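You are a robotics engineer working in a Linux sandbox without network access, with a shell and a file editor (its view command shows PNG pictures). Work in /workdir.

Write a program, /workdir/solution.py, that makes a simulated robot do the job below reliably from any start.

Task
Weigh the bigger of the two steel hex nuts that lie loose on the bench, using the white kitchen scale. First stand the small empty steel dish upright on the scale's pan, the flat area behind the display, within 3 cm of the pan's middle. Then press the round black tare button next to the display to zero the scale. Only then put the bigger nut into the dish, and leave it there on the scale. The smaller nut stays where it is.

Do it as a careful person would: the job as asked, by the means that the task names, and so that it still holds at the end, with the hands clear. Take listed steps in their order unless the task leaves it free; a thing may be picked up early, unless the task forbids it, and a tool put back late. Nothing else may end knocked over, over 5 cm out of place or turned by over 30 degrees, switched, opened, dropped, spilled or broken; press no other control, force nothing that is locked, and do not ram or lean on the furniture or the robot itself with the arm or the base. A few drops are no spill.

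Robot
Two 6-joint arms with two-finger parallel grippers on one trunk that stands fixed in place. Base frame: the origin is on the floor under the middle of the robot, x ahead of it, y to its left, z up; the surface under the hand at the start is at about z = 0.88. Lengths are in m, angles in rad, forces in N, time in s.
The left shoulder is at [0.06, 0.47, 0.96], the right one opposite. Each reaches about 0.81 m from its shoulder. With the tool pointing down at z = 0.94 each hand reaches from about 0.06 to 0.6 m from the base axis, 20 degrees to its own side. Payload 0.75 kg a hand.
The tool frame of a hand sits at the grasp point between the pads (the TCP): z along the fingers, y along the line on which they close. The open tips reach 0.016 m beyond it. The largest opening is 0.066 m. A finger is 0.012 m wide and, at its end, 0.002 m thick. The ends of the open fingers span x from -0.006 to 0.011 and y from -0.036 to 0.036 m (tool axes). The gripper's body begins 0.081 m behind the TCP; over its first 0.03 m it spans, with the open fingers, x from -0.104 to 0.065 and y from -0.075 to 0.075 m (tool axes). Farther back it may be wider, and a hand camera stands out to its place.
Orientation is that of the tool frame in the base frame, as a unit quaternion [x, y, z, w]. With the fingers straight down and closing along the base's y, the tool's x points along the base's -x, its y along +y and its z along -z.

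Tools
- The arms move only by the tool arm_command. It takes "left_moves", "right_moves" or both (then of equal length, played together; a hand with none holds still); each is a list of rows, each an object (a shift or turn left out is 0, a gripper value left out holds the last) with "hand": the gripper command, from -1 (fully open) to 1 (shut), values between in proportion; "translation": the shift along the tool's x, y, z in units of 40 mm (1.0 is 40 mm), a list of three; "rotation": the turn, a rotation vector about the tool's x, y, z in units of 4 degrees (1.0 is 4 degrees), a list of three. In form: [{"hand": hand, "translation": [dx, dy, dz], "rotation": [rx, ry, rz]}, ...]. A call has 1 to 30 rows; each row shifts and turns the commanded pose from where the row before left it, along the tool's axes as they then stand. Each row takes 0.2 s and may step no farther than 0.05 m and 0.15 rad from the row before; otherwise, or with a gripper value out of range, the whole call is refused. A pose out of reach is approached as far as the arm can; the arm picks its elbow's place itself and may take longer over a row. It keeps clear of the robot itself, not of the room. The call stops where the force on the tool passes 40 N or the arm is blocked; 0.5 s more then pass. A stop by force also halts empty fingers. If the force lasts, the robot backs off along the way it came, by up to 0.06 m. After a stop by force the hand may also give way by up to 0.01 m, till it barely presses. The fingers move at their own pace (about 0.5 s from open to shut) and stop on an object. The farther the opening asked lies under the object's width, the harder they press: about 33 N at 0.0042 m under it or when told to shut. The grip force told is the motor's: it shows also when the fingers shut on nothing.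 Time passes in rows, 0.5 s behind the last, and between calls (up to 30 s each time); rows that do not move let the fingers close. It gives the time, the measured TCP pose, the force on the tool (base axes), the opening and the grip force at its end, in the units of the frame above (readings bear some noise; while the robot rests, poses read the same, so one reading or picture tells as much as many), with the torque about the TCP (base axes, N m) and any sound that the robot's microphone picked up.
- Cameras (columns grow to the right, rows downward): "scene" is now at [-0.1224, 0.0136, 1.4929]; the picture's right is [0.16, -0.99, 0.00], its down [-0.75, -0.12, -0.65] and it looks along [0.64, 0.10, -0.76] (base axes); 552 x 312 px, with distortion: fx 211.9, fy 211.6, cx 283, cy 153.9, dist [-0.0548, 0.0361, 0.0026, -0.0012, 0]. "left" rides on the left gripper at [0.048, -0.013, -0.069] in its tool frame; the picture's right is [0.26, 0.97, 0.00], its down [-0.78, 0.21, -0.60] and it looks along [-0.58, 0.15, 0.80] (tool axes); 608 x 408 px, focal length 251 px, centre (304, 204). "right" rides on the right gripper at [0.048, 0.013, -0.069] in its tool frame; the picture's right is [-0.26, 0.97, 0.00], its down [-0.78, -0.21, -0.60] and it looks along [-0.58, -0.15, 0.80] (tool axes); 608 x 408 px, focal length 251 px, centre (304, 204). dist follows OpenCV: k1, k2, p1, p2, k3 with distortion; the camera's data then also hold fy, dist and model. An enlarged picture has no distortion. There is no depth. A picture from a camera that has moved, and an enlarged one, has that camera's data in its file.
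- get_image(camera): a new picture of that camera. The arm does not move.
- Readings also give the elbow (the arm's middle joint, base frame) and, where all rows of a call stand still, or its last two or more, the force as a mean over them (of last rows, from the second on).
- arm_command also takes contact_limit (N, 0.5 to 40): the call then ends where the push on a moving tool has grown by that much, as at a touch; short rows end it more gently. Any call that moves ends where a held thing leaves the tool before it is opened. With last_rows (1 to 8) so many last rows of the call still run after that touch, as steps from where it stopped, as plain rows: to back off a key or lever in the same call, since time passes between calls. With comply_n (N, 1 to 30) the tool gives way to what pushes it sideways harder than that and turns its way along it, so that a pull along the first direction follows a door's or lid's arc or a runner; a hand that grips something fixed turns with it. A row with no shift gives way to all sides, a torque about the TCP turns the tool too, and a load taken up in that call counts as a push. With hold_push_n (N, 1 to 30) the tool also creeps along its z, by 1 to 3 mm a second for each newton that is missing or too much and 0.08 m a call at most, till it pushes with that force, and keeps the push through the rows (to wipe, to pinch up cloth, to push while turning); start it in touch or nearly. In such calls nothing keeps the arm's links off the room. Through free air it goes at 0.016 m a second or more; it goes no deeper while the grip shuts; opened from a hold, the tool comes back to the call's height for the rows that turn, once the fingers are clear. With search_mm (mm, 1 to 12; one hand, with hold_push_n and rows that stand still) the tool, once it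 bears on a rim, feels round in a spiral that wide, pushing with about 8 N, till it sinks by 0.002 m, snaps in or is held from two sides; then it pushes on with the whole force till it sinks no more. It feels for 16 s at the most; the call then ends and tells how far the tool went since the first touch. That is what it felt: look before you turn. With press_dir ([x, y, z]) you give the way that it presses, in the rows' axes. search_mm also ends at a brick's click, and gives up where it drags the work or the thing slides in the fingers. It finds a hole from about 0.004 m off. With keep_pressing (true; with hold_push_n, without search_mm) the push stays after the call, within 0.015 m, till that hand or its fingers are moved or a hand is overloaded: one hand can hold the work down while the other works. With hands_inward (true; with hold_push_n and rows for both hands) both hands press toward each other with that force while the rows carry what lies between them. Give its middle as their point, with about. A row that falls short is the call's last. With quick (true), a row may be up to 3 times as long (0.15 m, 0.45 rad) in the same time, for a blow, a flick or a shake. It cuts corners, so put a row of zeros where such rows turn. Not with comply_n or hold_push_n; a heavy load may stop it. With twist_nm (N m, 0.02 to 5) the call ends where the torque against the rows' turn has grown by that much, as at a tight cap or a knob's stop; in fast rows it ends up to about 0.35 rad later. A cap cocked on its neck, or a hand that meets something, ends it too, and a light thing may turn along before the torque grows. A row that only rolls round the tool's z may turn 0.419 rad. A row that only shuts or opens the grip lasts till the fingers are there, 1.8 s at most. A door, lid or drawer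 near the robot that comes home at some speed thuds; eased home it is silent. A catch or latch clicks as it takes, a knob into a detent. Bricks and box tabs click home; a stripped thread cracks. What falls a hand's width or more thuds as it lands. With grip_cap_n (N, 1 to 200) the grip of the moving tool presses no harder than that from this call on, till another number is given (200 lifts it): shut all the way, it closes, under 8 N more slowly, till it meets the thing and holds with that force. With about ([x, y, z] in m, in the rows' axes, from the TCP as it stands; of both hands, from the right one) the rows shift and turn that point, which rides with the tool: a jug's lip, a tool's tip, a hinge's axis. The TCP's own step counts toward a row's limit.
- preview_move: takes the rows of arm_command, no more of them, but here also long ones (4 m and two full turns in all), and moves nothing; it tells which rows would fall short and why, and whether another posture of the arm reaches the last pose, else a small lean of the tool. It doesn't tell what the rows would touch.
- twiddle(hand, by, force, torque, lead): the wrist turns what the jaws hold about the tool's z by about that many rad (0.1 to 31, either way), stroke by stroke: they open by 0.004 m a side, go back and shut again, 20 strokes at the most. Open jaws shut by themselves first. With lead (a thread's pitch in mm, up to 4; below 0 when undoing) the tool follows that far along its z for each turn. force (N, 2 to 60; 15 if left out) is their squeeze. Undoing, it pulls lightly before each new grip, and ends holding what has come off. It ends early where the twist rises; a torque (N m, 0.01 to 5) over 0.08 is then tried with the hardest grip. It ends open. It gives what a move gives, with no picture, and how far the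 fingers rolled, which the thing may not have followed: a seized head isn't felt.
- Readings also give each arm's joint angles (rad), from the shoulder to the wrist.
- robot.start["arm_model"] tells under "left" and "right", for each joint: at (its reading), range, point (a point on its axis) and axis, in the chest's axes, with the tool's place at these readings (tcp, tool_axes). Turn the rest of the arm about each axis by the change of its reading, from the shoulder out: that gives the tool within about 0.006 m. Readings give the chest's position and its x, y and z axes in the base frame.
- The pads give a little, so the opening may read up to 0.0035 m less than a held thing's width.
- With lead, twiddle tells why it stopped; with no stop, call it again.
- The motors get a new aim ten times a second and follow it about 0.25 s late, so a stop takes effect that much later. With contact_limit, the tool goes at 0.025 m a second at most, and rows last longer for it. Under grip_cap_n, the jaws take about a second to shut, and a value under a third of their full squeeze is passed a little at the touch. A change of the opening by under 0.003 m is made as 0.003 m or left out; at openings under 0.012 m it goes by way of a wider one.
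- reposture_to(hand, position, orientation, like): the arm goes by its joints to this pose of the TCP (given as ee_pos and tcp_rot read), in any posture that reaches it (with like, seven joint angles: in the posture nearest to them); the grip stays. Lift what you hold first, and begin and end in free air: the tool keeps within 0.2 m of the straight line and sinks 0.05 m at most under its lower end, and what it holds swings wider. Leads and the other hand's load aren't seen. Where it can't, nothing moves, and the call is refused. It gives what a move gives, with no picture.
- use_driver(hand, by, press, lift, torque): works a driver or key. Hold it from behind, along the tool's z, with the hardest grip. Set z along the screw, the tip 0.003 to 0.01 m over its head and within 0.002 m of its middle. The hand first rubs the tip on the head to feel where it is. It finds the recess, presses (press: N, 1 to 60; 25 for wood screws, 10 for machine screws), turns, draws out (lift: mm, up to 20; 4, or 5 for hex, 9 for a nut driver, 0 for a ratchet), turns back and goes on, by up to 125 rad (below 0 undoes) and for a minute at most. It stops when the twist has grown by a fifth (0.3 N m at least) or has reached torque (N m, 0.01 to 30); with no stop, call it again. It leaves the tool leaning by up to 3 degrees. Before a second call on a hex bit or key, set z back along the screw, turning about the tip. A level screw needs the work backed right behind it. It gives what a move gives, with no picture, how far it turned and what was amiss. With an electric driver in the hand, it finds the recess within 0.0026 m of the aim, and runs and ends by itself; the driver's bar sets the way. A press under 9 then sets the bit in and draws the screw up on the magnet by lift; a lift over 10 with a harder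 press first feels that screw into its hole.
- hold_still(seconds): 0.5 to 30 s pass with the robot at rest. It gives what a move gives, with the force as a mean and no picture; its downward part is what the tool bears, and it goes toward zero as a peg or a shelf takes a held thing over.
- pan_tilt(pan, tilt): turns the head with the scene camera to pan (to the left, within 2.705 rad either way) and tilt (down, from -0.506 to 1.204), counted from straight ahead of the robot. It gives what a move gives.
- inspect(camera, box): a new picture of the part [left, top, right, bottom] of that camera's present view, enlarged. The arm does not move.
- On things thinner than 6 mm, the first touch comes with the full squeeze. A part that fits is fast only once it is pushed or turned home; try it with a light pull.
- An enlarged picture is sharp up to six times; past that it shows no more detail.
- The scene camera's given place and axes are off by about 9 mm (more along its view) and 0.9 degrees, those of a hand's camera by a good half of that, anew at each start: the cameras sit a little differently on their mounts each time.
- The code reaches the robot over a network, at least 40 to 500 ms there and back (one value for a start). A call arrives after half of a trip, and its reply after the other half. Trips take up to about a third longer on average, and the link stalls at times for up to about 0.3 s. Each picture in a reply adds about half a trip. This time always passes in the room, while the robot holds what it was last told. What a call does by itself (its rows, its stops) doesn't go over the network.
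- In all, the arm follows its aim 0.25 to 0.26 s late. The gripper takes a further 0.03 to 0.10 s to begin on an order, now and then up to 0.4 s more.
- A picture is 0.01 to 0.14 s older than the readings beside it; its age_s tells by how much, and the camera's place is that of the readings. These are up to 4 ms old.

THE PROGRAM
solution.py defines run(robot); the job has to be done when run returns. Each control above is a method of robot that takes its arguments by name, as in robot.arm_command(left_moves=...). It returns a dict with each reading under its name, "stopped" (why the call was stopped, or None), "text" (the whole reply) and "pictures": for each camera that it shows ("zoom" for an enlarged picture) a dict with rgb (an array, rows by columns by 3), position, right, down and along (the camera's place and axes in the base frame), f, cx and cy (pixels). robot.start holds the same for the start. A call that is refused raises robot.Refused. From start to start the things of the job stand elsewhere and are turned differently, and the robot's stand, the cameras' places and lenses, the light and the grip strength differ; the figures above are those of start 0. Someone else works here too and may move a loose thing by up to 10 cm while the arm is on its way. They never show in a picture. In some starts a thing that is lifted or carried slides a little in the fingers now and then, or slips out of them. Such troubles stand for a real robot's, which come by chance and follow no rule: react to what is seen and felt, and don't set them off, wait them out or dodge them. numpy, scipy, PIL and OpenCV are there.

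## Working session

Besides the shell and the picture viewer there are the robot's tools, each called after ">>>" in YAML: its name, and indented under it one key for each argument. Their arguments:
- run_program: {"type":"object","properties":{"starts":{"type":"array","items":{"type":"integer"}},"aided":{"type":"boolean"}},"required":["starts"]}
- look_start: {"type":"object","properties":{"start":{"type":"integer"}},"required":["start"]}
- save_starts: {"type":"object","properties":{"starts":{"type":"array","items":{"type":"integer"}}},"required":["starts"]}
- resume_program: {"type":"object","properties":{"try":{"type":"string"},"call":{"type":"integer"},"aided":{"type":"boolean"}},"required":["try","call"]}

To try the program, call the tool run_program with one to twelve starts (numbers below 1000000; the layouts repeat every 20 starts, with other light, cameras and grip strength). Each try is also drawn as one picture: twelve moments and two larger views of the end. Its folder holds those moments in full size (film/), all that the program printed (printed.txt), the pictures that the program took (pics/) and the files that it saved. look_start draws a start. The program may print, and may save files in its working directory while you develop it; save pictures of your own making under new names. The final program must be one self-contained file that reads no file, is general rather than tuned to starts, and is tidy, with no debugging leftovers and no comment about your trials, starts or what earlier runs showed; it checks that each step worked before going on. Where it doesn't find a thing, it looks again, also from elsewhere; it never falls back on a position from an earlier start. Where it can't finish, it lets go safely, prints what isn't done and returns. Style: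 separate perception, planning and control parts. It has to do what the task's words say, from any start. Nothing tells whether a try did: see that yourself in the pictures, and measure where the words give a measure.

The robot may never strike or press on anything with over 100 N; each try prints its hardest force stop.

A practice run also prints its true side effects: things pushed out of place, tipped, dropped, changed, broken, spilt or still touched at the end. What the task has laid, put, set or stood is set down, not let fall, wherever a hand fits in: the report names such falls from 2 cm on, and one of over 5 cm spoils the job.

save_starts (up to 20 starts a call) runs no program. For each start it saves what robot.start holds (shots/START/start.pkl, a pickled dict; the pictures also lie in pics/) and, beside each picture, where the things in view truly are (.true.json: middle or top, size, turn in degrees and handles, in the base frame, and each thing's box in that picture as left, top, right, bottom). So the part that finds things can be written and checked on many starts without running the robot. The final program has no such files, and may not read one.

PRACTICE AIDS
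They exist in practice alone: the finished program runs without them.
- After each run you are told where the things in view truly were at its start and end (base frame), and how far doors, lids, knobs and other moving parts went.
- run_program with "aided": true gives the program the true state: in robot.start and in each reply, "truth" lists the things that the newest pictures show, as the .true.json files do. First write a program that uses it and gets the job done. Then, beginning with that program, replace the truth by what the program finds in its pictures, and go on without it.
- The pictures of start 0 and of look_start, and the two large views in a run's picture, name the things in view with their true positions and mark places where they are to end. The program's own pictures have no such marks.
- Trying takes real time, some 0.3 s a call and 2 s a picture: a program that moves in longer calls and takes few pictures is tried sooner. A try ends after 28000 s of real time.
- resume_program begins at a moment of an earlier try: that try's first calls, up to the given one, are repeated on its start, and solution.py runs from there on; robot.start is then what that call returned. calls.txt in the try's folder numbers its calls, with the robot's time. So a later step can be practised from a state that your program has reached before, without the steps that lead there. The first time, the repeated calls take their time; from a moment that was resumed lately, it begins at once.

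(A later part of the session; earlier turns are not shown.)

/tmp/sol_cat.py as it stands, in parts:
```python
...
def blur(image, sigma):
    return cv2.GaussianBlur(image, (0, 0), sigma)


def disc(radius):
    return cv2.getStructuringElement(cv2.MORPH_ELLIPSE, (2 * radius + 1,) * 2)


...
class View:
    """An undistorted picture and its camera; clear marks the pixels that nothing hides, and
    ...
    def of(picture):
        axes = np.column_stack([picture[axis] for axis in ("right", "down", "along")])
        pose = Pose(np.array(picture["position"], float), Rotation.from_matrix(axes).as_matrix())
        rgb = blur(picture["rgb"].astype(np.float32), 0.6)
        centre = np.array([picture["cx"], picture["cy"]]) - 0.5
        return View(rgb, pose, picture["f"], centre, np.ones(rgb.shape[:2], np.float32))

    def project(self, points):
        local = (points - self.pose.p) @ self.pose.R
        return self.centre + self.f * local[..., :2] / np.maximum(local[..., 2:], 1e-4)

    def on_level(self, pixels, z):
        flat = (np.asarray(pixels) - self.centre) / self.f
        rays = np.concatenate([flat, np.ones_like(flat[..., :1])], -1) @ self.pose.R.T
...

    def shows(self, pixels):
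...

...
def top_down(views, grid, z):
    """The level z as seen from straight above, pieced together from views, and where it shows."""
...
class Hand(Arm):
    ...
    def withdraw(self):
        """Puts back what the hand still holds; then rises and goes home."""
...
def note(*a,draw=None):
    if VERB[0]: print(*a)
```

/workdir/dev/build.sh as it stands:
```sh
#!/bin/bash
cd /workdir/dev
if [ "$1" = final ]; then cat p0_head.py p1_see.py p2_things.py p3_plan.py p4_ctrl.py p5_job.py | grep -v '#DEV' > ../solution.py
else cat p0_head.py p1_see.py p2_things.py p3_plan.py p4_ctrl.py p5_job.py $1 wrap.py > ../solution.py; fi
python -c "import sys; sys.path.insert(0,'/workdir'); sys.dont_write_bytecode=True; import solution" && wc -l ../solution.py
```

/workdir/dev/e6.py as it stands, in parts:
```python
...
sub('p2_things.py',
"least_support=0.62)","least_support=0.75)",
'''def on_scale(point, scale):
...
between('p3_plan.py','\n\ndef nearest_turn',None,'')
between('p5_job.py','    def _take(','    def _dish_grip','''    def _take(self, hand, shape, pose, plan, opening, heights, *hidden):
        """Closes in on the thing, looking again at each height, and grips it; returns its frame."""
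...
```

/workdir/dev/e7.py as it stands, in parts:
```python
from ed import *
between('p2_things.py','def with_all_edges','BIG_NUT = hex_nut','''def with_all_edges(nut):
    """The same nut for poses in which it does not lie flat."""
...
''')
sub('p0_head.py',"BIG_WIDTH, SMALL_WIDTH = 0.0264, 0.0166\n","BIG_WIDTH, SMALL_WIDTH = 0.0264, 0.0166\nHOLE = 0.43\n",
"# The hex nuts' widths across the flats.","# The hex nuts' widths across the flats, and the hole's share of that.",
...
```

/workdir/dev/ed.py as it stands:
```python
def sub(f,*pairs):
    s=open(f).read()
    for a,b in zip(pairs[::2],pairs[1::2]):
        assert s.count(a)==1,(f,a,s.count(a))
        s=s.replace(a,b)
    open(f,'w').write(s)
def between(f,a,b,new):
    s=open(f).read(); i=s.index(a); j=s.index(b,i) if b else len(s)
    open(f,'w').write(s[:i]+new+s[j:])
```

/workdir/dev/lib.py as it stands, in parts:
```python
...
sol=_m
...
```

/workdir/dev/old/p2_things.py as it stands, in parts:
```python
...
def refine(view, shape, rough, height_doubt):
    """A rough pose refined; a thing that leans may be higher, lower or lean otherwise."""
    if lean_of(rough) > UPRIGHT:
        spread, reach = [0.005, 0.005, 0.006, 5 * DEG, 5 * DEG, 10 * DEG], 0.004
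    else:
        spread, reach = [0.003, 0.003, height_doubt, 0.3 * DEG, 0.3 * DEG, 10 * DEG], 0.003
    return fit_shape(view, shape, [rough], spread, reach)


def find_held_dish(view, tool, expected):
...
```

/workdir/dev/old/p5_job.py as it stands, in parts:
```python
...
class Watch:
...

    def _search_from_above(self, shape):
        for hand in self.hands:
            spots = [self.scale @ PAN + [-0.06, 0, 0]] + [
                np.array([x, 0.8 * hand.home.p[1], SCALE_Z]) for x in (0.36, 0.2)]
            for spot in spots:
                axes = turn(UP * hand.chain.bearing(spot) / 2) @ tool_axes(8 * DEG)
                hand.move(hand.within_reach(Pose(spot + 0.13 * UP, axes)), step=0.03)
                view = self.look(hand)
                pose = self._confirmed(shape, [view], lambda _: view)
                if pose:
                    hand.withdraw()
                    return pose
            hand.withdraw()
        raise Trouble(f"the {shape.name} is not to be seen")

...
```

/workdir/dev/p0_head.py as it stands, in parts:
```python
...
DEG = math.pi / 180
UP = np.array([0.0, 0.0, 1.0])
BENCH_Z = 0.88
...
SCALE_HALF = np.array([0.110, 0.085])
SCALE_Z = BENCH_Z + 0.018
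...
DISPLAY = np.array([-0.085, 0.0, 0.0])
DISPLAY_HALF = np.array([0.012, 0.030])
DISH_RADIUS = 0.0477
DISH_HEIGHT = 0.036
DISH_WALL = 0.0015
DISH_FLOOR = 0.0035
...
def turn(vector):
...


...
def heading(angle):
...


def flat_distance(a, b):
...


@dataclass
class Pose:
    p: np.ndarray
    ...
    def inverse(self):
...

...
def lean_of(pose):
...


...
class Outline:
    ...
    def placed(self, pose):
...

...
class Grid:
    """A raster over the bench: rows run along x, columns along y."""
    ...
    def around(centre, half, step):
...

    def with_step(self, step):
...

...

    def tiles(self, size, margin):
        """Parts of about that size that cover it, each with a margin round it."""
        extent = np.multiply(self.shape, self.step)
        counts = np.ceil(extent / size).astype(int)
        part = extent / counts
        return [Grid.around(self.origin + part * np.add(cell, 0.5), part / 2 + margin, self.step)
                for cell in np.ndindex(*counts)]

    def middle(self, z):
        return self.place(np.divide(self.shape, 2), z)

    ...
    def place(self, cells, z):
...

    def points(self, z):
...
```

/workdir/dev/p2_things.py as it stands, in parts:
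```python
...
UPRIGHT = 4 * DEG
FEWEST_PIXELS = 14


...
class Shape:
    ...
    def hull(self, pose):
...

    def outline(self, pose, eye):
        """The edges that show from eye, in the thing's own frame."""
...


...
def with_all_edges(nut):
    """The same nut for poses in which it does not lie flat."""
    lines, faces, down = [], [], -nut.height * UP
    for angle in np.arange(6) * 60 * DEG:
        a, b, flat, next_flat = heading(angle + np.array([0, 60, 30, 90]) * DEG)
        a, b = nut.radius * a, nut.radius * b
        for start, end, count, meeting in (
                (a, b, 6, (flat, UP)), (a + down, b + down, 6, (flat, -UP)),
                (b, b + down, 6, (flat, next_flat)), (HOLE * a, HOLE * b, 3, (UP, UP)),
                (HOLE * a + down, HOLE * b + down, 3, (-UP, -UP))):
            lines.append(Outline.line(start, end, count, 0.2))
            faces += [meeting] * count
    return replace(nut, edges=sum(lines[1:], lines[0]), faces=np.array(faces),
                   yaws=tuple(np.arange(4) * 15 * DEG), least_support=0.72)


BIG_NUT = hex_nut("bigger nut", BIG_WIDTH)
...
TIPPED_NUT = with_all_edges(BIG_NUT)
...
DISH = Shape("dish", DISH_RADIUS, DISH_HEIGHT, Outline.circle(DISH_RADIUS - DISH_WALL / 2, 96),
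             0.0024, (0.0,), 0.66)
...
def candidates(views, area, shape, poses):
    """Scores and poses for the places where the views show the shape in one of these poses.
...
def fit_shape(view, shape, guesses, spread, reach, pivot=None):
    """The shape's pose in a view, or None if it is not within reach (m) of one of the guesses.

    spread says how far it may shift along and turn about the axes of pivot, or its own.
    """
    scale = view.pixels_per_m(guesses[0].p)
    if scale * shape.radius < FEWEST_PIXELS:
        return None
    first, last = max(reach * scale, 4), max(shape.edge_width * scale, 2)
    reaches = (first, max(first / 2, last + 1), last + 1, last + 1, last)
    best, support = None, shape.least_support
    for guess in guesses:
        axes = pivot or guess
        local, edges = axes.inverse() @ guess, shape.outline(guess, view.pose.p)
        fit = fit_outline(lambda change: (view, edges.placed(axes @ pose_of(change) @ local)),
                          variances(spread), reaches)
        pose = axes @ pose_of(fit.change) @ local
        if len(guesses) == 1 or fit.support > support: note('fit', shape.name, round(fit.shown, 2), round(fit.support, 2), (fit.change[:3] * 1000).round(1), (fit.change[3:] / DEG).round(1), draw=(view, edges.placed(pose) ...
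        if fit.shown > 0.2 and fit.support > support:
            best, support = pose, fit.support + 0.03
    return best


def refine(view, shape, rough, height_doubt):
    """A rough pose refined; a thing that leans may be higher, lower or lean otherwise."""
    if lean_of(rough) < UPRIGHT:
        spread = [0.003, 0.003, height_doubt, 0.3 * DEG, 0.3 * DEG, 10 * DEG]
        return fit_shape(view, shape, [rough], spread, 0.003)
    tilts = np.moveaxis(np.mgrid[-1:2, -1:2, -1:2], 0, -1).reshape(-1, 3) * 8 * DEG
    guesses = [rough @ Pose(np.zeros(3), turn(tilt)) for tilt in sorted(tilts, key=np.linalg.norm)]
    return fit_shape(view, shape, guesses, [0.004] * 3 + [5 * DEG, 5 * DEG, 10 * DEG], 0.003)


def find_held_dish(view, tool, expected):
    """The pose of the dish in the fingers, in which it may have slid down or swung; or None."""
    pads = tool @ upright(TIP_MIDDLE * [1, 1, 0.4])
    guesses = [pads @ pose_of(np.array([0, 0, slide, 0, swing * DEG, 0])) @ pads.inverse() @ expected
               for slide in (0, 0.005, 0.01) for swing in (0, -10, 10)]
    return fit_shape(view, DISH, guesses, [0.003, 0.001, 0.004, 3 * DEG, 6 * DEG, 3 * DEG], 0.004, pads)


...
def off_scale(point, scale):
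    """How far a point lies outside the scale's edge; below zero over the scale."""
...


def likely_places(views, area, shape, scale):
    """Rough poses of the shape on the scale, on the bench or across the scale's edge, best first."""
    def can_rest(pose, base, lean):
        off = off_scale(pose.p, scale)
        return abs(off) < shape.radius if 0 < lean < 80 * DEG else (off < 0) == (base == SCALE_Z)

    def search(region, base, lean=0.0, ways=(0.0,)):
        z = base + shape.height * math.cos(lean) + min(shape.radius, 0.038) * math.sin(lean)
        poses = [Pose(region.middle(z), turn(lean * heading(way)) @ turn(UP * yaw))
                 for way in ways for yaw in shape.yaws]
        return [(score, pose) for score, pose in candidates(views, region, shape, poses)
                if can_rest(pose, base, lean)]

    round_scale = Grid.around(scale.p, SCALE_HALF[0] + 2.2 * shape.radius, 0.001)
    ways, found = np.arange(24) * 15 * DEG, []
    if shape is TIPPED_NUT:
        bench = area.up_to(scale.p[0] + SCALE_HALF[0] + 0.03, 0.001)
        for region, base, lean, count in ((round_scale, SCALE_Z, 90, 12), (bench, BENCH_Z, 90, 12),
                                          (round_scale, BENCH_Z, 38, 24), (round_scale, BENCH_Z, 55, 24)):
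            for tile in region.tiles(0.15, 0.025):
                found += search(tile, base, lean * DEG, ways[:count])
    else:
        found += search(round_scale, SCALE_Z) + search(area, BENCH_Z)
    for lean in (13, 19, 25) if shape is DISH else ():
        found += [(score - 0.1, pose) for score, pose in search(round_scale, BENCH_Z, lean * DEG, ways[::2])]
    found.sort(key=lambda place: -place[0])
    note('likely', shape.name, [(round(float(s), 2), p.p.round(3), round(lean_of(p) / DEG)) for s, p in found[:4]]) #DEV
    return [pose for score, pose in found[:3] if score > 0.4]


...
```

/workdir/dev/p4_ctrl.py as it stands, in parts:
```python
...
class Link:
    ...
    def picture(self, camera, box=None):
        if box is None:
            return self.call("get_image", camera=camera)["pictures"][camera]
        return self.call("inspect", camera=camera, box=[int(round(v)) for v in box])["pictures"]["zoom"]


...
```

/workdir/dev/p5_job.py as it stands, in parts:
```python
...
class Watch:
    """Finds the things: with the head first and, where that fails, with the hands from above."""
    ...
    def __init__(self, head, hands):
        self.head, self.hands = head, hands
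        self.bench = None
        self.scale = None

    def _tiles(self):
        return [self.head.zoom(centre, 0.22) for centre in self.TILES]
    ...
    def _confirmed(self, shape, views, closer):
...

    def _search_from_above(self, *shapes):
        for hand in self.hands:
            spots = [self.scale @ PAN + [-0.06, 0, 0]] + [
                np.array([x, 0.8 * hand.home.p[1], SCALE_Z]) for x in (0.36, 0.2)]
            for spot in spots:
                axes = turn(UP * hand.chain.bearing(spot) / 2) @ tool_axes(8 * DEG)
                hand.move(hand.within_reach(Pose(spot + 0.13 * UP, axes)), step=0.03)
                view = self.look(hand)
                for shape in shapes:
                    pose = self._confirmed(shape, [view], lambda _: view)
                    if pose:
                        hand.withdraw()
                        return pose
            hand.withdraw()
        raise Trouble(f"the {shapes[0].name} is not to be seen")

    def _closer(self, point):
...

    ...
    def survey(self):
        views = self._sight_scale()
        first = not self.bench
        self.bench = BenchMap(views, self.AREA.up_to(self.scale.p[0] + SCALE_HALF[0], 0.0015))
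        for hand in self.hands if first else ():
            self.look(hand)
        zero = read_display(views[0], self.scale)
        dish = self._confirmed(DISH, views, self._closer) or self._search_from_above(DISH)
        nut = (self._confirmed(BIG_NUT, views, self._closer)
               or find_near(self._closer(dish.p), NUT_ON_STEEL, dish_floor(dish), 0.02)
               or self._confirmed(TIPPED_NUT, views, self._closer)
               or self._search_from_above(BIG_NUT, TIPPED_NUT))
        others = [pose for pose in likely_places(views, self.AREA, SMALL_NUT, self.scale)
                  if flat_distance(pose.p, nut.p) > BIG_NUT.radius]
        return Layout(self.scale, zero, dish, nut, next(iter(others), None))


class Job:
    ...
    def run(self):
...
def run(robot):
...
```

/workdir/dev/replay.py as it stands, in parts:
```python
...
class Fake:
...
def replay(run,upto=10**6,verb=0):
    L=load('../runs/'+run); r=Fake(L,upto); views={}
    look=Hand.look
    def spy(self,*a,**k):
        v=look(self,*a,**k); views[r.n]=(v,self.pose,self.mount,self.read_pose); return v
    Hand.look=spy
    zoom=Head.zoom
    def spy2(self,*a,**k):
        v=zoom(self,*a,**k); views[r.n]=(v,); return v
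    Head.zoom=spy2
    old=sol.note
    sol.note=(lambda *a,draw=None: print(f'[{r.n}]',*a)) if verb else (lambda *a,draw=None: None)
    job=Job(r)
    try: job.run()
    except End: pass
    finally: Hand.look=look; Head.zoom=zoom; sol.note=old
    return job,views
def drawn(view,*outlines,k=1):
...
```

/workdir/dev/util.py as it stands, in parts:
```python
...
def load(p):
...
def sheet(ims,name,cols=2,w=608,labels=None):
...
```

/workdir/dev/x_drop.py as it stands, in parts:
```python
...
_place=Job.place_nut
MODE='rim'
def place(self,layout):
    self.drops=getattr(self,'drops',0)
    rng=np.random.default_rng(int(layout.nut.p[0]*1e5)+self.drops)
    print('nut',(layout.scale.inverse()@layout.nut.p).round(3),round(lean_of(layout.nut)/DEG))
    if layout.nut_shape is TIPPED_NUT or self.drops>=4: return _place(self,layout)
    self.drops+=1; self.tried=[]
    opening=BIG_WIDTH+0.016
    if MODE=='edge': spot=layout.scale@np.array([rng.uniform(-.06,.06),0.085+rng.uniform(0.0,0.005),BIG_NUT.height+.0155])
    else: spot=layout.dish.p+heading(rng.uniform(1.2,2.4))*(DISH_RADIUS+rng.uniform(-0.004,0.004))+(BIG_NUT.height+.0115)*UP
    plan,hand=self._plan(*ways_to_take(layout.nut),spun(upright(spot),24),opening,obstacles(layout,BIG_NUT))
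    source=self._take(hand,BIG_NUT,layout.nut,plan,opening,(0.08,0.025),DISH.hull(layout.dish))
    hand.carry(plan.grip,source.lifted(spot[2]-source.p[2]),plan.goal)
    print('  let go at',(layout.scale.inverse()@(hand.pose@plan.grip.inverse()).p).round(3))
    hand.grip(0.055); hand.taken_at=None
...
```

```bash
cd /workdir/dev && cat > e8.py <<'E'
from ed import *
between('p0_head.py','    def tiles(self','    def middle(self','')
between('p2_things.py','def likely_places','@dataclass\nclass Layout','''def resting_places(views, region, shape, scale, base, lean=0.0, ways=(0.0,)):
    """Scores and rough poses of the shape where it rests on the level base, leaning any of ways."""
    z = base + shape.height * math.cos(lean) + min(shape.radius, DISH_FOOT) * math.sin(lean)
    poses = [Pose(region.middle(z), turn(lean * heading(way)) @ turn(UP * yaw))
             for way in ways for yaw in shape.yaws]
    return [(score, pose) for score, pose in candidates(views, region, shape, poses)
            if (off_scale(shape.hull(pose).mean(0), scale) < 0) == (base == SCALE_Z)]


def best_of(places, count):
    return [pose for score, pose in sorted(places, key=lambda place: -place[0])[:count] if score > 0.4]


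def likely_places(views, area, shape, scale):
    """Rough poses of the shape on the scale, on the bench or across the scale's edge, best first."""
    round_scale = Grid.around(scale.p, SCALE_HALF[0] + 2.2 * shape.radius, 0.001)
    found = (resting_places(views, round_scale, shape, scale, SCALE_Z)
             + resting_places(views, area, shape, scale, BENCH_Z))
    for lean in (13, 19, 25) if shape is DISH else ():
        found += [(score - 0.1, pose) for score, pose in resting_places(
            views, round_scale, shape, scale, BENCH_Z, lean * DEG, np.arange(12) * 30 * DEG)]
    note('likely', shape.name, [(round(float(s), 2), p.p.round(3)) for s, p in sorted(found, key=lambda f: -f[0])[:3]]) #DEV
    return best_of(found, 3)


def changed_places(before, now, area, scale):
    """The spots, the display apart, that look most unlike they did in the views before."""
    grid = area.with_step(0.002)
    (old, was_shown), (new, shown) = (top_down(views, grid, SCALE_Z) for views in (before, now))
    display = np.all(np.abs(scale.inverse() @ grid.points(SCALE_Z) - DISPLAY)[..., :2] < DISPLAY_HALF, -1)
    change = np.log(blur(new, 0.7) + 10) - np.log(blur(old, 0.7) + 10)
    change = np.abs(change - blur(change, 15)).max(2) * (was_shown & shown & ~display)
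    density = blur(np.minimum(change, 0.3), 4)
    cells = np.argwhere((density == cv2.dilate(density, disc(8))) & (density > 0.05))
    note('changed', [(round(float(density[tuple(c)]), 2), grid.place(c, 0)[:2].round(3)) for c in cells[np.argsort(-density[tuple(cells.T)])][:5]]) #DEV
    return grid.place(cells[np.argsort(-density[tuple(cells.T)])][:4], SCALE_Z)


def find_tipped_nut(view, spot, scale):
    """The bigger nut's pose where it stands on its rim or leans at this spot; or None."""
    region, found = Grid.around(spot, 0.045, 0.001), []
    for base in (BENCH_Z, SCALE_Z):
        for lean in (20, 33, 44, 55, 66, 78, 90):
            found += resting_places([view], region, TIPPED_NUT, scale, base, lean * DEG,
                                    np.arange(24) * 15 * DEG)
    guesses = best_of([(score, pose) for score, pose in found if flat_distance(
        view.on_level(view.project(TIPPED_NUT.hull(pose).mean(0)), spot[2]), spot) < 0.014], 16)
    return fit_shape(view, TIPPED_NUT, guesses, LEANING_DOUBT, 0.003) if guesses else None


''')
between('p2_things.py','    if lean_of(rough) < UPRIGHT:\n        spread','def find_held_dish','''    if lean_of(rough) > UPRIGHT:
        return fit_shape(view, shape, [rough], LEANING_DOUBT, 0.004)
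    spread = [0.003, 0.003, height_doubt, 0.3 * DEG, 0.3 * DEG, 10 * DEG]
    return fit_shape(view, shape, [rough], spread, 0.003)


''')
sub('p2_things.py',"FEWEST_PIXELS = 14\n","LEANING_DOUBT = [0.005, 0.005, 0.005, 5 * DEG, 5 * DEG, 10 * DEG]\nFEWEST_PIXELS = 14\n",
"yaws=tuple(np.arange(4) * 15 * DEG), least_support=0.72)","least_support=0.72)")
sub('p0_head.py',"DISH_HEIGHT = 0.036\n","DISH_FOOT = 0.038\nDISH_HEIGHT = 0.036\n")
sub('p5_job.py',"def _search_from_above(self, *shapes):","def _search_from_above(self, shape):",
'''                for shape in shapes:
                    pose = self._confirmed(shape, [view], lambda _: view)
                    if pose:
                        hand.withdraw()
                        return pose
''','''                pose = self._confirmed(shape, [view], lambda _: view)
                if pose:
                    hand.withdraw()
                    return pose
''',"shapes[0].name","shape.name",
'''               or self._confirmed(TIPPED_NUT, views, self._closer)
               or self._search_from_above(BIG_NUT, TIPPED_NUT))
''','''               or self._tipped_nut(views)
               or self._search_from_above(BIG_NUT))
        if lean_of(nut) < UPRIGHT:
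            self.views_before = views
''',
"        self.scale = None\n","        self.scale = None\n        self.views_before = []\n",
'''    def _search_from_above(''','''    def _tipped_nut(self, views):
        """A nut that slipped may not lie flat; it is where the bench has changed since it did."""
        for spot in changed_places(self.views_before or views, views, self.AREA, self.scale):
            pose = find_tipped_nut(self._closer(spot), spot, self.scale)
            if pose:
                return pose
        return None

    def _search_from_above(''')
E
python e8.py && cat > t31.py <<'E'
from replay import *
import time,sys
ims=[]
for r,n1 in (('019_start7',114),('019_start18',100),('017_start2',41),('017_start14',74),('017_start19',73),('018_start2',116),('018_start2',142),('018_start14',94),('018_start14',118),('018_start15',128),('018_start15',152),('016_start14',68)):
    L=load('../runs/'+r)
    job=Job(Fake(L,12)); 
    try: job.run()
    except End: pass
    mount=job.watch.head.mount; scale=job.watch.scale
    def vw(n):
        v=View.of(L[n][1]['pictures']['zoom']); return replace(v,pose=v.pose@mount)
    V=lambda n1:[vw(n1),vw(n1-3),vw(n1-2),vw(n1-1)]
    starts=[n+3 for n in range(2,n1) if L[n][1]['call']=='inspect' and L[n-1][1]['call']!='inspect' and all(L[n+k][1]['call']=='inspect' for k in range(4))]
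    prev=[s for s in starts if s<n1][-2 if n1 in (142,118,152) else -1]
    views=V(n1); out=[]
    sol.note=lambda *a,draw=None: out.append(a)
    P=changed_places(V(prev),views,Watch.AREA,scale); print(r,n1,prev,[(a,b.tolist()) for a,b in out[0][1]])
    for k,p in enumerate(P):
        out.clear(); t=time.time()
        view=next((v for v in views if v.shows(v.project(Grid.around(p,.03,.03).points(p[2]))).all()),views[0])
        old=sol.TIPPED_NUT; sol.TIPPED_NUT=replace(old,least_support=.3); q=find_tipped_nut(view,p,scale); sol.TIPPED_NUT=old
        if q:
            print('  ',k,'->',out[-1][3],(q@np.array([0,0,-.0066])).round(4),round(lean_of(q)/DEG),'t %.1f'%(time.time()-t))
            c=view.project(q.p).astype(int)
            if out[-1][3]>.7: ims.append(drawn(view,TIPPED_NUT.outline(q,view.pose.p).placed(q),k=3)[max(0,3*c[1]-100):3*c[1]+100,max(0,3*c[0]-100):3*c[0]+100])
sheet(ims,'a',5,220)
E
python t31.py
```

```text
019_start7 114 98 [(0.28, [0.438, 0.13]), (0.25, [0.41, 0.158]), (0.08, [0.178, 0.044]), (0.08, [0.176, 0.002]), (0.06, [0.176, 0.078])]
   1 -> 0.92 [0.425  0.1595 0.8954] 39 t 3.5
019_start18 100 84 [(0.25, [0.308, 0.322]), (0.24, [0.366, 0.152]), (0.05, [0.17, 0.056])]
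   1 -> 0.9 [0.3788 0.1524 0.8951] 43 t 3.5
017_start2 41 25 [(0.25, [0.3, 0.168]), (0.23, [0.392, 0.156])]
   1 -> 0.83 [0.3936 0.1564 0.8956] 90 t 3.5
017_start14 74 58 [(0.28, [0.38, 0.152])]
   0 -> 0.62 [0.3852 0.165  0.8961] 54 t 3.4
017_start19 73 57 [(0.27, [0.414, 0.17]), (0.25, [0.362, 0.194])]
   0 -> 0.89 [0.426  0.1742 0.8951] 89 t 3.5
018_start2 116 100 [(0.25, [0.27, 0.176]), (0.24, [0.304, 0.154])]
   1 -> 0.85 [0.3128 0.1561 0.8946] 89 t 3.5
018_start2 142 100 [(0.24, [0.27, 0.176]), (0.21, [0.354, 0.05]), (0.06, [0.43, 0.368]), (0.06, [0.354, 0.35])]
   1 -> 0.83 [0.3533 0.0516 0.9132] 90 t 3.5
018_start14 94 78 [(0.25, [0.318, 0.19]), (0.23, [0.354, 0.162])]
   1 -> 0.86 [0.3563 0.1639 0.8967] 78 t 3.7
018_start14 118 78 [(0.25, [0.318, 0.19]), (0.17, [0.402, 0.066])]
   1 -> 0.69 [0.4011 0.0676 0.9154] 83 t 3.6
018_start15 128 111 [(0.23, [0.434, 0.13]), (0.08, [0.202, -0.044]), (0.08, [0.208, 0.018]), (0.08, [0.186, -0.008]), (0.08, [0.21, 0.052])]
   0 -> 0.9 [0.4401 0.1169 0.8958] 81 t 3.6
   2 -> 0.77 [0.2007 0.0261 0.8966] 56 t 3.5
018_start15 152 111 [(0.24, [0.43, 0.13]), (0.23, [0.474, 0.004]), (0.08, [0.186, 0.024]), (0.07, [0.206, -0.024])]
   1 -> 0.82 [0.4707 0.0046 0.9135] 90 t 3.7
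   3 -> 0.81 [ 0.2172 -0.0211  0.8968] 65 t 3.5
016_start14 68 47 [(0.25, [0.266, 0.324]), (0.16, [0.398, 0.066])]
   1 -> 0.6 [0.4015 0.0663 0.908 ] 13 t 3.6
```

View /workdir/dev/a.png

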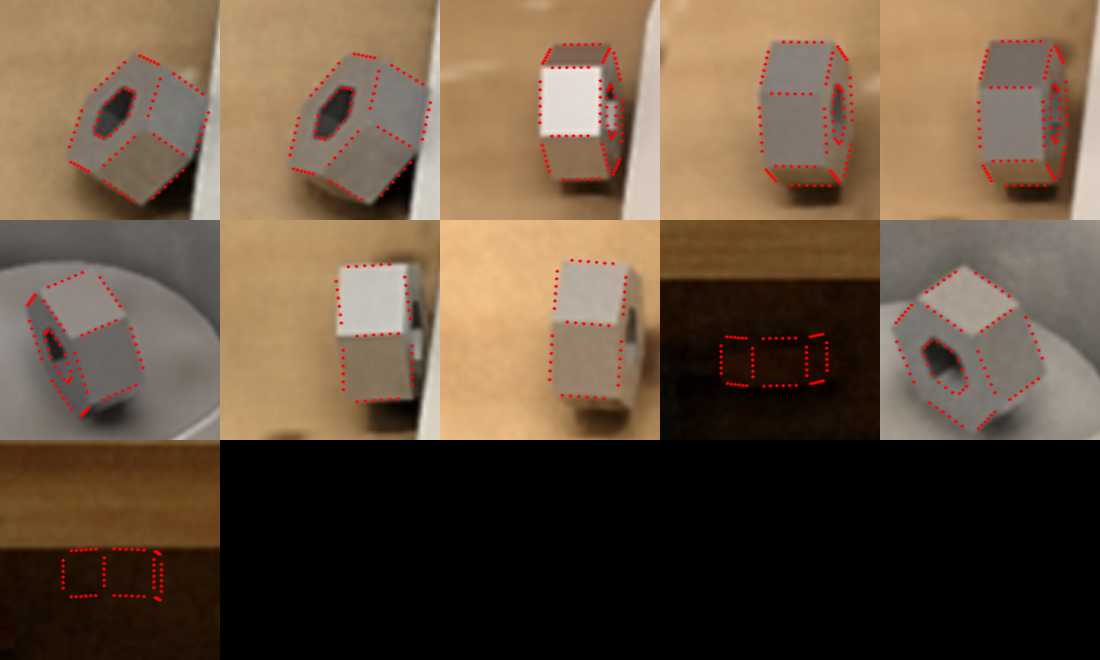

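```bash
cd /workdir/dev && python - <<'E'
from ed import *
sub('p2_things.py',"(density > 0.05))","(density > 0.12))","spot) < 0.014], 16)","spot) < 0.022], 24)","least_support=0.72)","least_support=0.62)")
E
python t31.py | cut -c1-100; ./build.sh x_drop.py
```

```text
019_start7 114 98 [(0.28, [0.438, 0.13]), (0.25, [0.41, 0.158])]
   1 -> 0.92 [0.425  0.1595 0.8954] 39 t 3.4
019_start18 100 84 [(0.25, [0.308, 0.322]), (0.24, [0.366, 0.152])]
   1 -> 0.9 [0.3788 0.1524 0.8951] 43 t 3.5
017_start2 41 25 [(0.25, [0.3, 0.168]), (0.23, [0.392, 0.156])]
   0 -> 0.52 [0.3132 0.1518 0.896 ] 68 t 3.5
   1 -> 0.83 [0.3936 0.1564 0.8956] 90 t 3.3
017_start14 74 58 [(0.28, [0.38, 0.152])]
   0 -> 0.85 [0.3859 0.17   0.8952] 90 t 3.3
017_start19 73 57 [(0.27, [0.414, 0.17]), (0.25, [0.362, 0.194])]
   0 -> 0.89 [0.426  0.1742 0.8951] 89 t 3.5
018_start2 116 100 [(0.25, [0.27, 0.176]), (0.24, [0.304, 0.154])]
   1 -> 0.85 [0.3128 0.1561 0.8946] 89 t 3.5
018_start2 142 100 [(0.24, [0.27, 0.176]), (0.21, [0.354, 0.05])]
   1 -> 0.83 [0.3533 0.0516 0.9132] 90 t 3.7
018_start14 94 78 [(0.25, [0.318, 0.19]), (0.23, [0.354, 0.162])]
   1 -> 0.86 [0.3563 0.1639 0.8967] 78 t 3.6
018_start14 118 78 [(0.25, [0.318, 0.19]), (0.17, [0.402, 0.066])]
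   1 -> 0.86 [0.4068 0.066  0.9131] 82 t 3.6
018_start15 128 111 [(0.23, [0.434, 0.13])]
   0 -> 0.9 [0.4401 0.1169 0.8958] 81 t 3.6
018_start15 152 111 [(0.24, [0.43, 0.13]), (0.23, [0.474, 0.004])]
   1 -> 0.82 [0.4707 0.0046 0.9135] 90 t 3.7
016_start14 68 47 [(0.25, [0.266, 0.324]), (0.16, [0.398, 0.066])]
   1 -> 0.6 [0.4015 0.0663 0.908 ] 13 t 3.6
1536 ../solution.py
```

>>> run_program:
  starts: [7,18,9]
  aided: true

```text
start 7: the program ran to its end; ended at 135 s after 101 calls; force stops 0; side effects: none; picture: runs/020_start7/film.png
truly, at the start (base frame, m): grit dish middle [0.327, -0.235, 0.898], turned -136.0 degrees; kitchen scale pan top [0.408, 0.06, 0.898], turned -90.0 degrees; kitchen scale tare button middle [0.304, 0.005, 0.899], slid to -0.0 (shut 0.0, open 0.002); m-sixteen hex nut middle [0.352, 0.213, 0.886], turned 176.0 degrees; kitchen scale middle [0.39, 0.06, 0.889], turned -90.0 degrees; right wire nail middle [0.56, 0.155, 0.926], slid to 0.0 (shut 0.0, open 0.016); m-ten hex nut middle [0.41, 0.31, 0.884], turned -90.0 degrees; nailed rail middle [0.56, 0.19, 0.897], turned -90.0 degrees; plywood feeder base middle [0.57, -0.21, 0.886], turned -87.0 degrees; mesh vent frame middle [0.595, -0.01, 0.889], turned -92.0 degrees; beech makers plaque middle [0.56, -0.37, 0.887], turned -93.0 degrees; beech peg middle [0.64, 0.19, 0.926], slid to 0.0 (shut 0.0, open 0.014); pegged joint middle [0.64, 0.19, 0.9], turned -90.0 degrees
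truly, at the end (base frame, m): grit dish middle [0.417, 0.059, 0.916], turned -150.0 degrees; kitchen scale pan top [0.408, 0.06, 0.898], turned -90.0 degrees; kitchen scale tare button middle [0.304, 0.005, 0.899], slid to -0.0 (shut 0.0, open 0.002); m-sixteen hex nut middle [0.424, 0.053, 0.918], turned -151.0 degrees; m-ten hex nut middle [0.41, 0.31, 0.884], turned -90.0 degrees; screwed cleat middle [0.56, 0.36, 0.897], turned -90.0 degrees; beech makers plaque middle [0.56, -0.37, 0.887], turned -93.0 degrees; plywood feeder base middle [0.57, -0.21, 0.886], turned -87.0 degrees; nailed rail middle [0.56, 0.19, 0.897], turned -90.0 degrees; rough ramp board middle [0.38, -0.62, 0.889], turned 0.0 degrees; kitchen scale middle [0.39, 0.06, 0.889], turned -90.0 degrees; old batten middle [0.635, 0.36, 0.897], turned -90.0 degrees; rough spare door middle [0.585, 0.56, 0.886], turned -88.0 degrees; pegged joint middle [0.64, 0.19, 0.9], turned -90.0 degrees; oak sample middle [0.61, -0.54, 0.892], turned 0.0 degrees; glue gun switch middle [0.704, -0.26, 0.921], turned to -0.0 degrees (shut 0.0, open 60.0)
truly, parts that move: kitchen scale tare button slides from 0 (shut) to 2 (open) mm: -0 at the start, -0 to 2 on the way, -0 at the end; right wire nail slides from 0 (shut) to 16 (open) mm: 0 at the start, 0 to 0 on the way, 0 at the end; beech peg slides from 0 (shut) to 14 (open) mm: 0 at the start, 0 to 0 on the way, 0 at the end; right wood screw slides from 0 (shut) to 18 (open) mm: -0 at the start, -0 to -0 on the way, -0 at the end; left wood screw slides from 0 (shut) to 18 (open) mm: -0 at the start, -0 to -0 on the way, -0 at the end; left wire nail slides from 0 (shut) to 16 (open) mm: 0 at the start, 0 to 0 on the way, 0 at the end; top right bench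 drawer slides from 0 (shut) to 421 (open) mm: 0 at the start, 0 to 0 on the way, 0 at the end; glue gun switch turns from 0 (shut) to 60 (open) degrees: -0 at the start, -0 to -0 on the way, -0 at the end
nut [-0.037  0.154 -0.005] 0
  let go at [0.04  0.049 0.059]
nut [0.047 0.072 0.015] 90
Done: the bigger nut lies in the dish on the tared scale.

start 18: the program ran to its end; ended at 137 s after 99 calls; force stops 0; side effects: none; picture: runs/020_start18/film.png
truly, at the start (base frame, m): grit dish middle [0.314, -0.214, 0.898], turned 59.0 degrees; kitchen scale pan top [0.408, 0.06, 0.898], turned -90.0 degrees; kitchen scale tare button middle [0.304, 0.005, 0.899], slid to -0.0 (shut 0.0, open 0.002); m-sixteen hex nut middle [0.326, 0.335, 0.886], turned 142.0 degrees; kitchen scale middle [0.39, 0.06, 0.889], turned -90.0 degrees; m-ten hex nut middle [0.41, 0.31, 0.884], turned -90.0 degrees; right wire nail middle [0.56, 0.155, 0.926], slid to 0.0 (shut 0.0, open 0.016); nailed rail middle [0.56, 0.19, 0.897], turned -90.0 degrees; plywood feeder base middle [0.57, -0.21, 0.886], turned -87.0 degrees; right wood screw middle [0.56, 0.32, 0.925], slid to -0.0 (shut 0.0, open 0.018); mesh vent frame middle [0.595, -0.01, 0.889], turned -92.0 degrees; beech peg middle [0.64, 0.19, 0.926], slid to 0.0 (shut 0.0, open 0.014); beech makers plaque middle [0.56, -0.37, 0.887], turned -93.0 degrees; screwed cleat middle [0.56, 0.36, 0.897], turned -90.0 degrees; pegged joint middle [0.64, 0.19, 0.9], turned -90.0 degrees
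truly, at the end (base frame, m): grit dish middle [0.413, 0.054, 0.916], turned 45.0 degrees; kitchen scale pan top [0.408, 0.06, 0.898], turned -90.0 degrees; kitchen scale tare button middle [0.304, 0.005, 0.899], slid to -0.0 (shut 0.0, open 0.002); m-sixteen hex nut middle [0.419, 0.043, 0.917], turned -150.0 degrees; screwed cleat middle [0.56, 0.36, 0.897], turned -90.0 degrees; beech makers plaque middle [0.56, -0.37, 0.887], turned -93.0 degrees; nailed rail middle [0.56, 0.19, 0.897], turned -90.0 degrees; plywood feeder base middle [0.57, -0.21, 0.886], turned -87.0 degrees; kitchen scale middle [0.39, 0.06, 0.889], turned -90.0 degrees; rough ramp board middle [0.38, -0.62, 0.889], turned 0.0 degrees; old batten middle [0.635, 0.36, 0.897], turned -90.0 degrees; rough spare door middle [0.585, 0.56, 0.886], turned -88.0 degrees; pegged joint middle [0.64, 0.19, 0.9], turned -90.0 degrees; oak sample middle [0.61, -0.54, 0.892], turned 0.0 degrees; glue gun switch middle [0.704, -0.26, 0.921], turned to -0.0 degrees (shut 0.0, open 60.0)
truly, parts that move: kitchen scale tare button slides from 0 (shut) to 2 (open) mm: -0 at the start, -0 to 2 on the way, -0 at the end; right wire nail slides from 0 (shut) to 16 (open) mm: 0 at the start, 0 to 0 on the way, 0 at the end; right wood screw slides from 0 (shut) to 18 (open) mm: -0 at the start, -0 to -0 on the way, -0 at the end; beech peg slides from 0 (shut) to 14 (open) mm: 0 at the start, 0 to 0 on the way, 0 at the end; left wood screw slides from 0 (shut) to 18 (open) mm: -0 at the start, -0 to -0 on the way, -0 at the end; left wire nail slides from 0 (shut) to 16 (open) mm: 0 at the start, 0 to 0 on the way, 0 at the end; top right bench drawer slides from 0 (shut) to 421 (open) mm: 0 at the start, 0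 to 0 on the way, 0 at the end; glue gun switch turns from 0 (shut) to 60 (open) degrees: -0 at the start, -0 to -0 on the way, -0 at the end
nut [-0.063  0.276 -0.005] 0
  let go at [0.012 0.05  0.064]
nut [0.007 0.047 0.016] 86
Done: the bigger nut lies in the dish on the tared scale.

start 9: the program ran to its end; ended at 197 s after 129 calls; force stops 0; side effects: none; picture: runs/020_start9/film.png
truly, at the start (base frame, m): grit dish middle [0.376, -0.147, 0.898], turned 150.0 degrees; kitchen scale pan top [0.408, 0.06, 0.898], turned -90.0 degrees; kitchen scale tare button middle [0.304, 0.005, 0.899], slid to -0.0 (shut 0.0, open 0.002); m-sixteen hex nut middle [0.341, 0.205, 0.886], turned 119.0 degrees; kitchen scale middle [0.39, 0.06, 0.889], turned -90.0 degrees; m-ten hex nut middle [0.41, 0.31, 0.884], turned -90.0 degrees; right wire nail middle [0.56, 0.155, 0.926], slid to 0.0 (shut 0.0, open 0.016); left wire nail middle [0.56, 0.225, 0.926], slid to 0.0 (shut 0.0, open 0.016); nailed rail middle [0.56, 0.19, 0.897], turned -90.0 degrees; right wood screw middle [0.56, 0.32, 0.925], slid to -0.0 (shut 0.0, open 0.018); beech peg middle [0.64, 0.19, 0.926], slid to 0.0 (shut 0.0, open 0.014); screwed cleat middle [0.56, 0.36, 0.897], turned -90.0 degrees; left wood screw middle [0.56, 0.4, 0.925], slid to -0.0 (shut 0.0, open 0.018); pegged joint middle [0.64, 0.19, 0.9], turned -90.0 degrees; plywood feeder base middle [0.57, -0.21, 0.886], turned -87.0 degrees; mesh vent frame middle [0.595, -0.01, 0.889], turned -92.0 degrees
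truly, at the end (base frame, m): grit dish middle [0.412, 0.061, 0.916], turned 122.0 degrees; kitchen scale pan top [0.408, 0.06, 0.898], turned -90.0 degrees; kitchen scale tare button middle [0.304, 0.005, 0.899], slid to -0.0 (shut 0.0, open 0.002); m-sixteen hex nut middle [0.411, 0.057, 0.918], turned -166.0 degrees; m-ten hex nut middle [0.41, 0.31, 0.884], turned -90.0 degrees; screwed cleat middle [0.56, 0.36, 0.897], turned -90.0 degrees; beech makers plaque middle [0.56, -0.37, 0.887], turned -93.0 degrees; nailed rail middle [0.56, 0.19, 0.897], turned -90.0 degrees; plywood feeder base middle [0.57, -0.21, 0.886], turned -87.0 degrees; kitchen scale middle [0.39, 0.06, 0.889], turned -90.0 degrees; rough ramp board middle [0.38, -0.62, 0.889], turned 0.0 degrees; old batten middle [0.635, 0.36, 0.897], turned -90.0 degrees; pegged joint middle [0.64, 0.19, 0.9], turned -90.0 degrees; rough spare door middle [0.585, 0.56, 0.886], turned -88.0 degrees; oak sample middle [0.61, -0.54, 0.892], turned 0.0 degrees; glue gun switch middle [0.704, -0.26, 0.921], turned to -0.0 degrees (shut 0.0, open 60.0)
truly, parts that move: kitchen scale tare button slides from 0 (shut) to 2 (open) mm: -0 at the start, -0 to 2 on the way, -0 at the end; right wire nail slides from 0 (shut) to 16 (open) mm: 0 at the start, 0 to 0 on the way, 0 at the end; left wire nail slides from 0 (shut) to 16 (open) mm: 0 at the start, 0 to 0 on the way, 0 at the end; right wood screw slides from 0 (shut) to 18 (open) mm: -0 at the start, -0 to -0 on the way, -0 at the end; beech peg slides from 0 (shut) to 14 (open) mm: 0 at the start, 0 to 0 on the way, 0 at the end; left wood screw slides from 0 (shut) to 18 (open) mm: -0 at the start, -0 to -0 on the way, -0 at the end; glue gun switch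 turns from 0 (shut) to 60 (open) degrees: -0 at the start, -0 to -0 on the way, -0 at the end; glue gun trigger slides from 0 (shut) to 14 (open) mm: -0 at the start, -0 to -0 on the way, -0 at the end
nut [-0.048  0.145 -0.005] 0
  let go at [0.005 0.051 0.06 ]
nut [0.005 0.081 0.013] 0
  let go at [-0.004  0.039  0.062]
nut [-0.011  0.066  0.013] 0
  let go at [0.036 0.043 0.063]
nut [0.044 0.056 0.015] 90
Done: the bigger nut lies in the dish on the tared scale.
```

```bash
cd /workdir/dev && sed -i "s/^MODE='rim'/MODE='edge'/; s/0.085+rng.uniform(0.0,0.005),BIG_NUT.height+.0155/0.085+rng.uniform(0.004,0.009),BIG_NUT.height+.001/; s/hand.carry(plan.grip,source.lifted(spot\[2\]-source.p\[2\]),plan.goal)/hand.carry(plan.grip,source.lifted(spot[2]+.01-source.p[2]),plan.goal.lifted(.01)); job_look=self.watch.look(hand); hand.carry(plan.grip,plan.goal)/" x_drop.py && ./build.sh x_drop.py
```

```text
1536 ../solution.py
```

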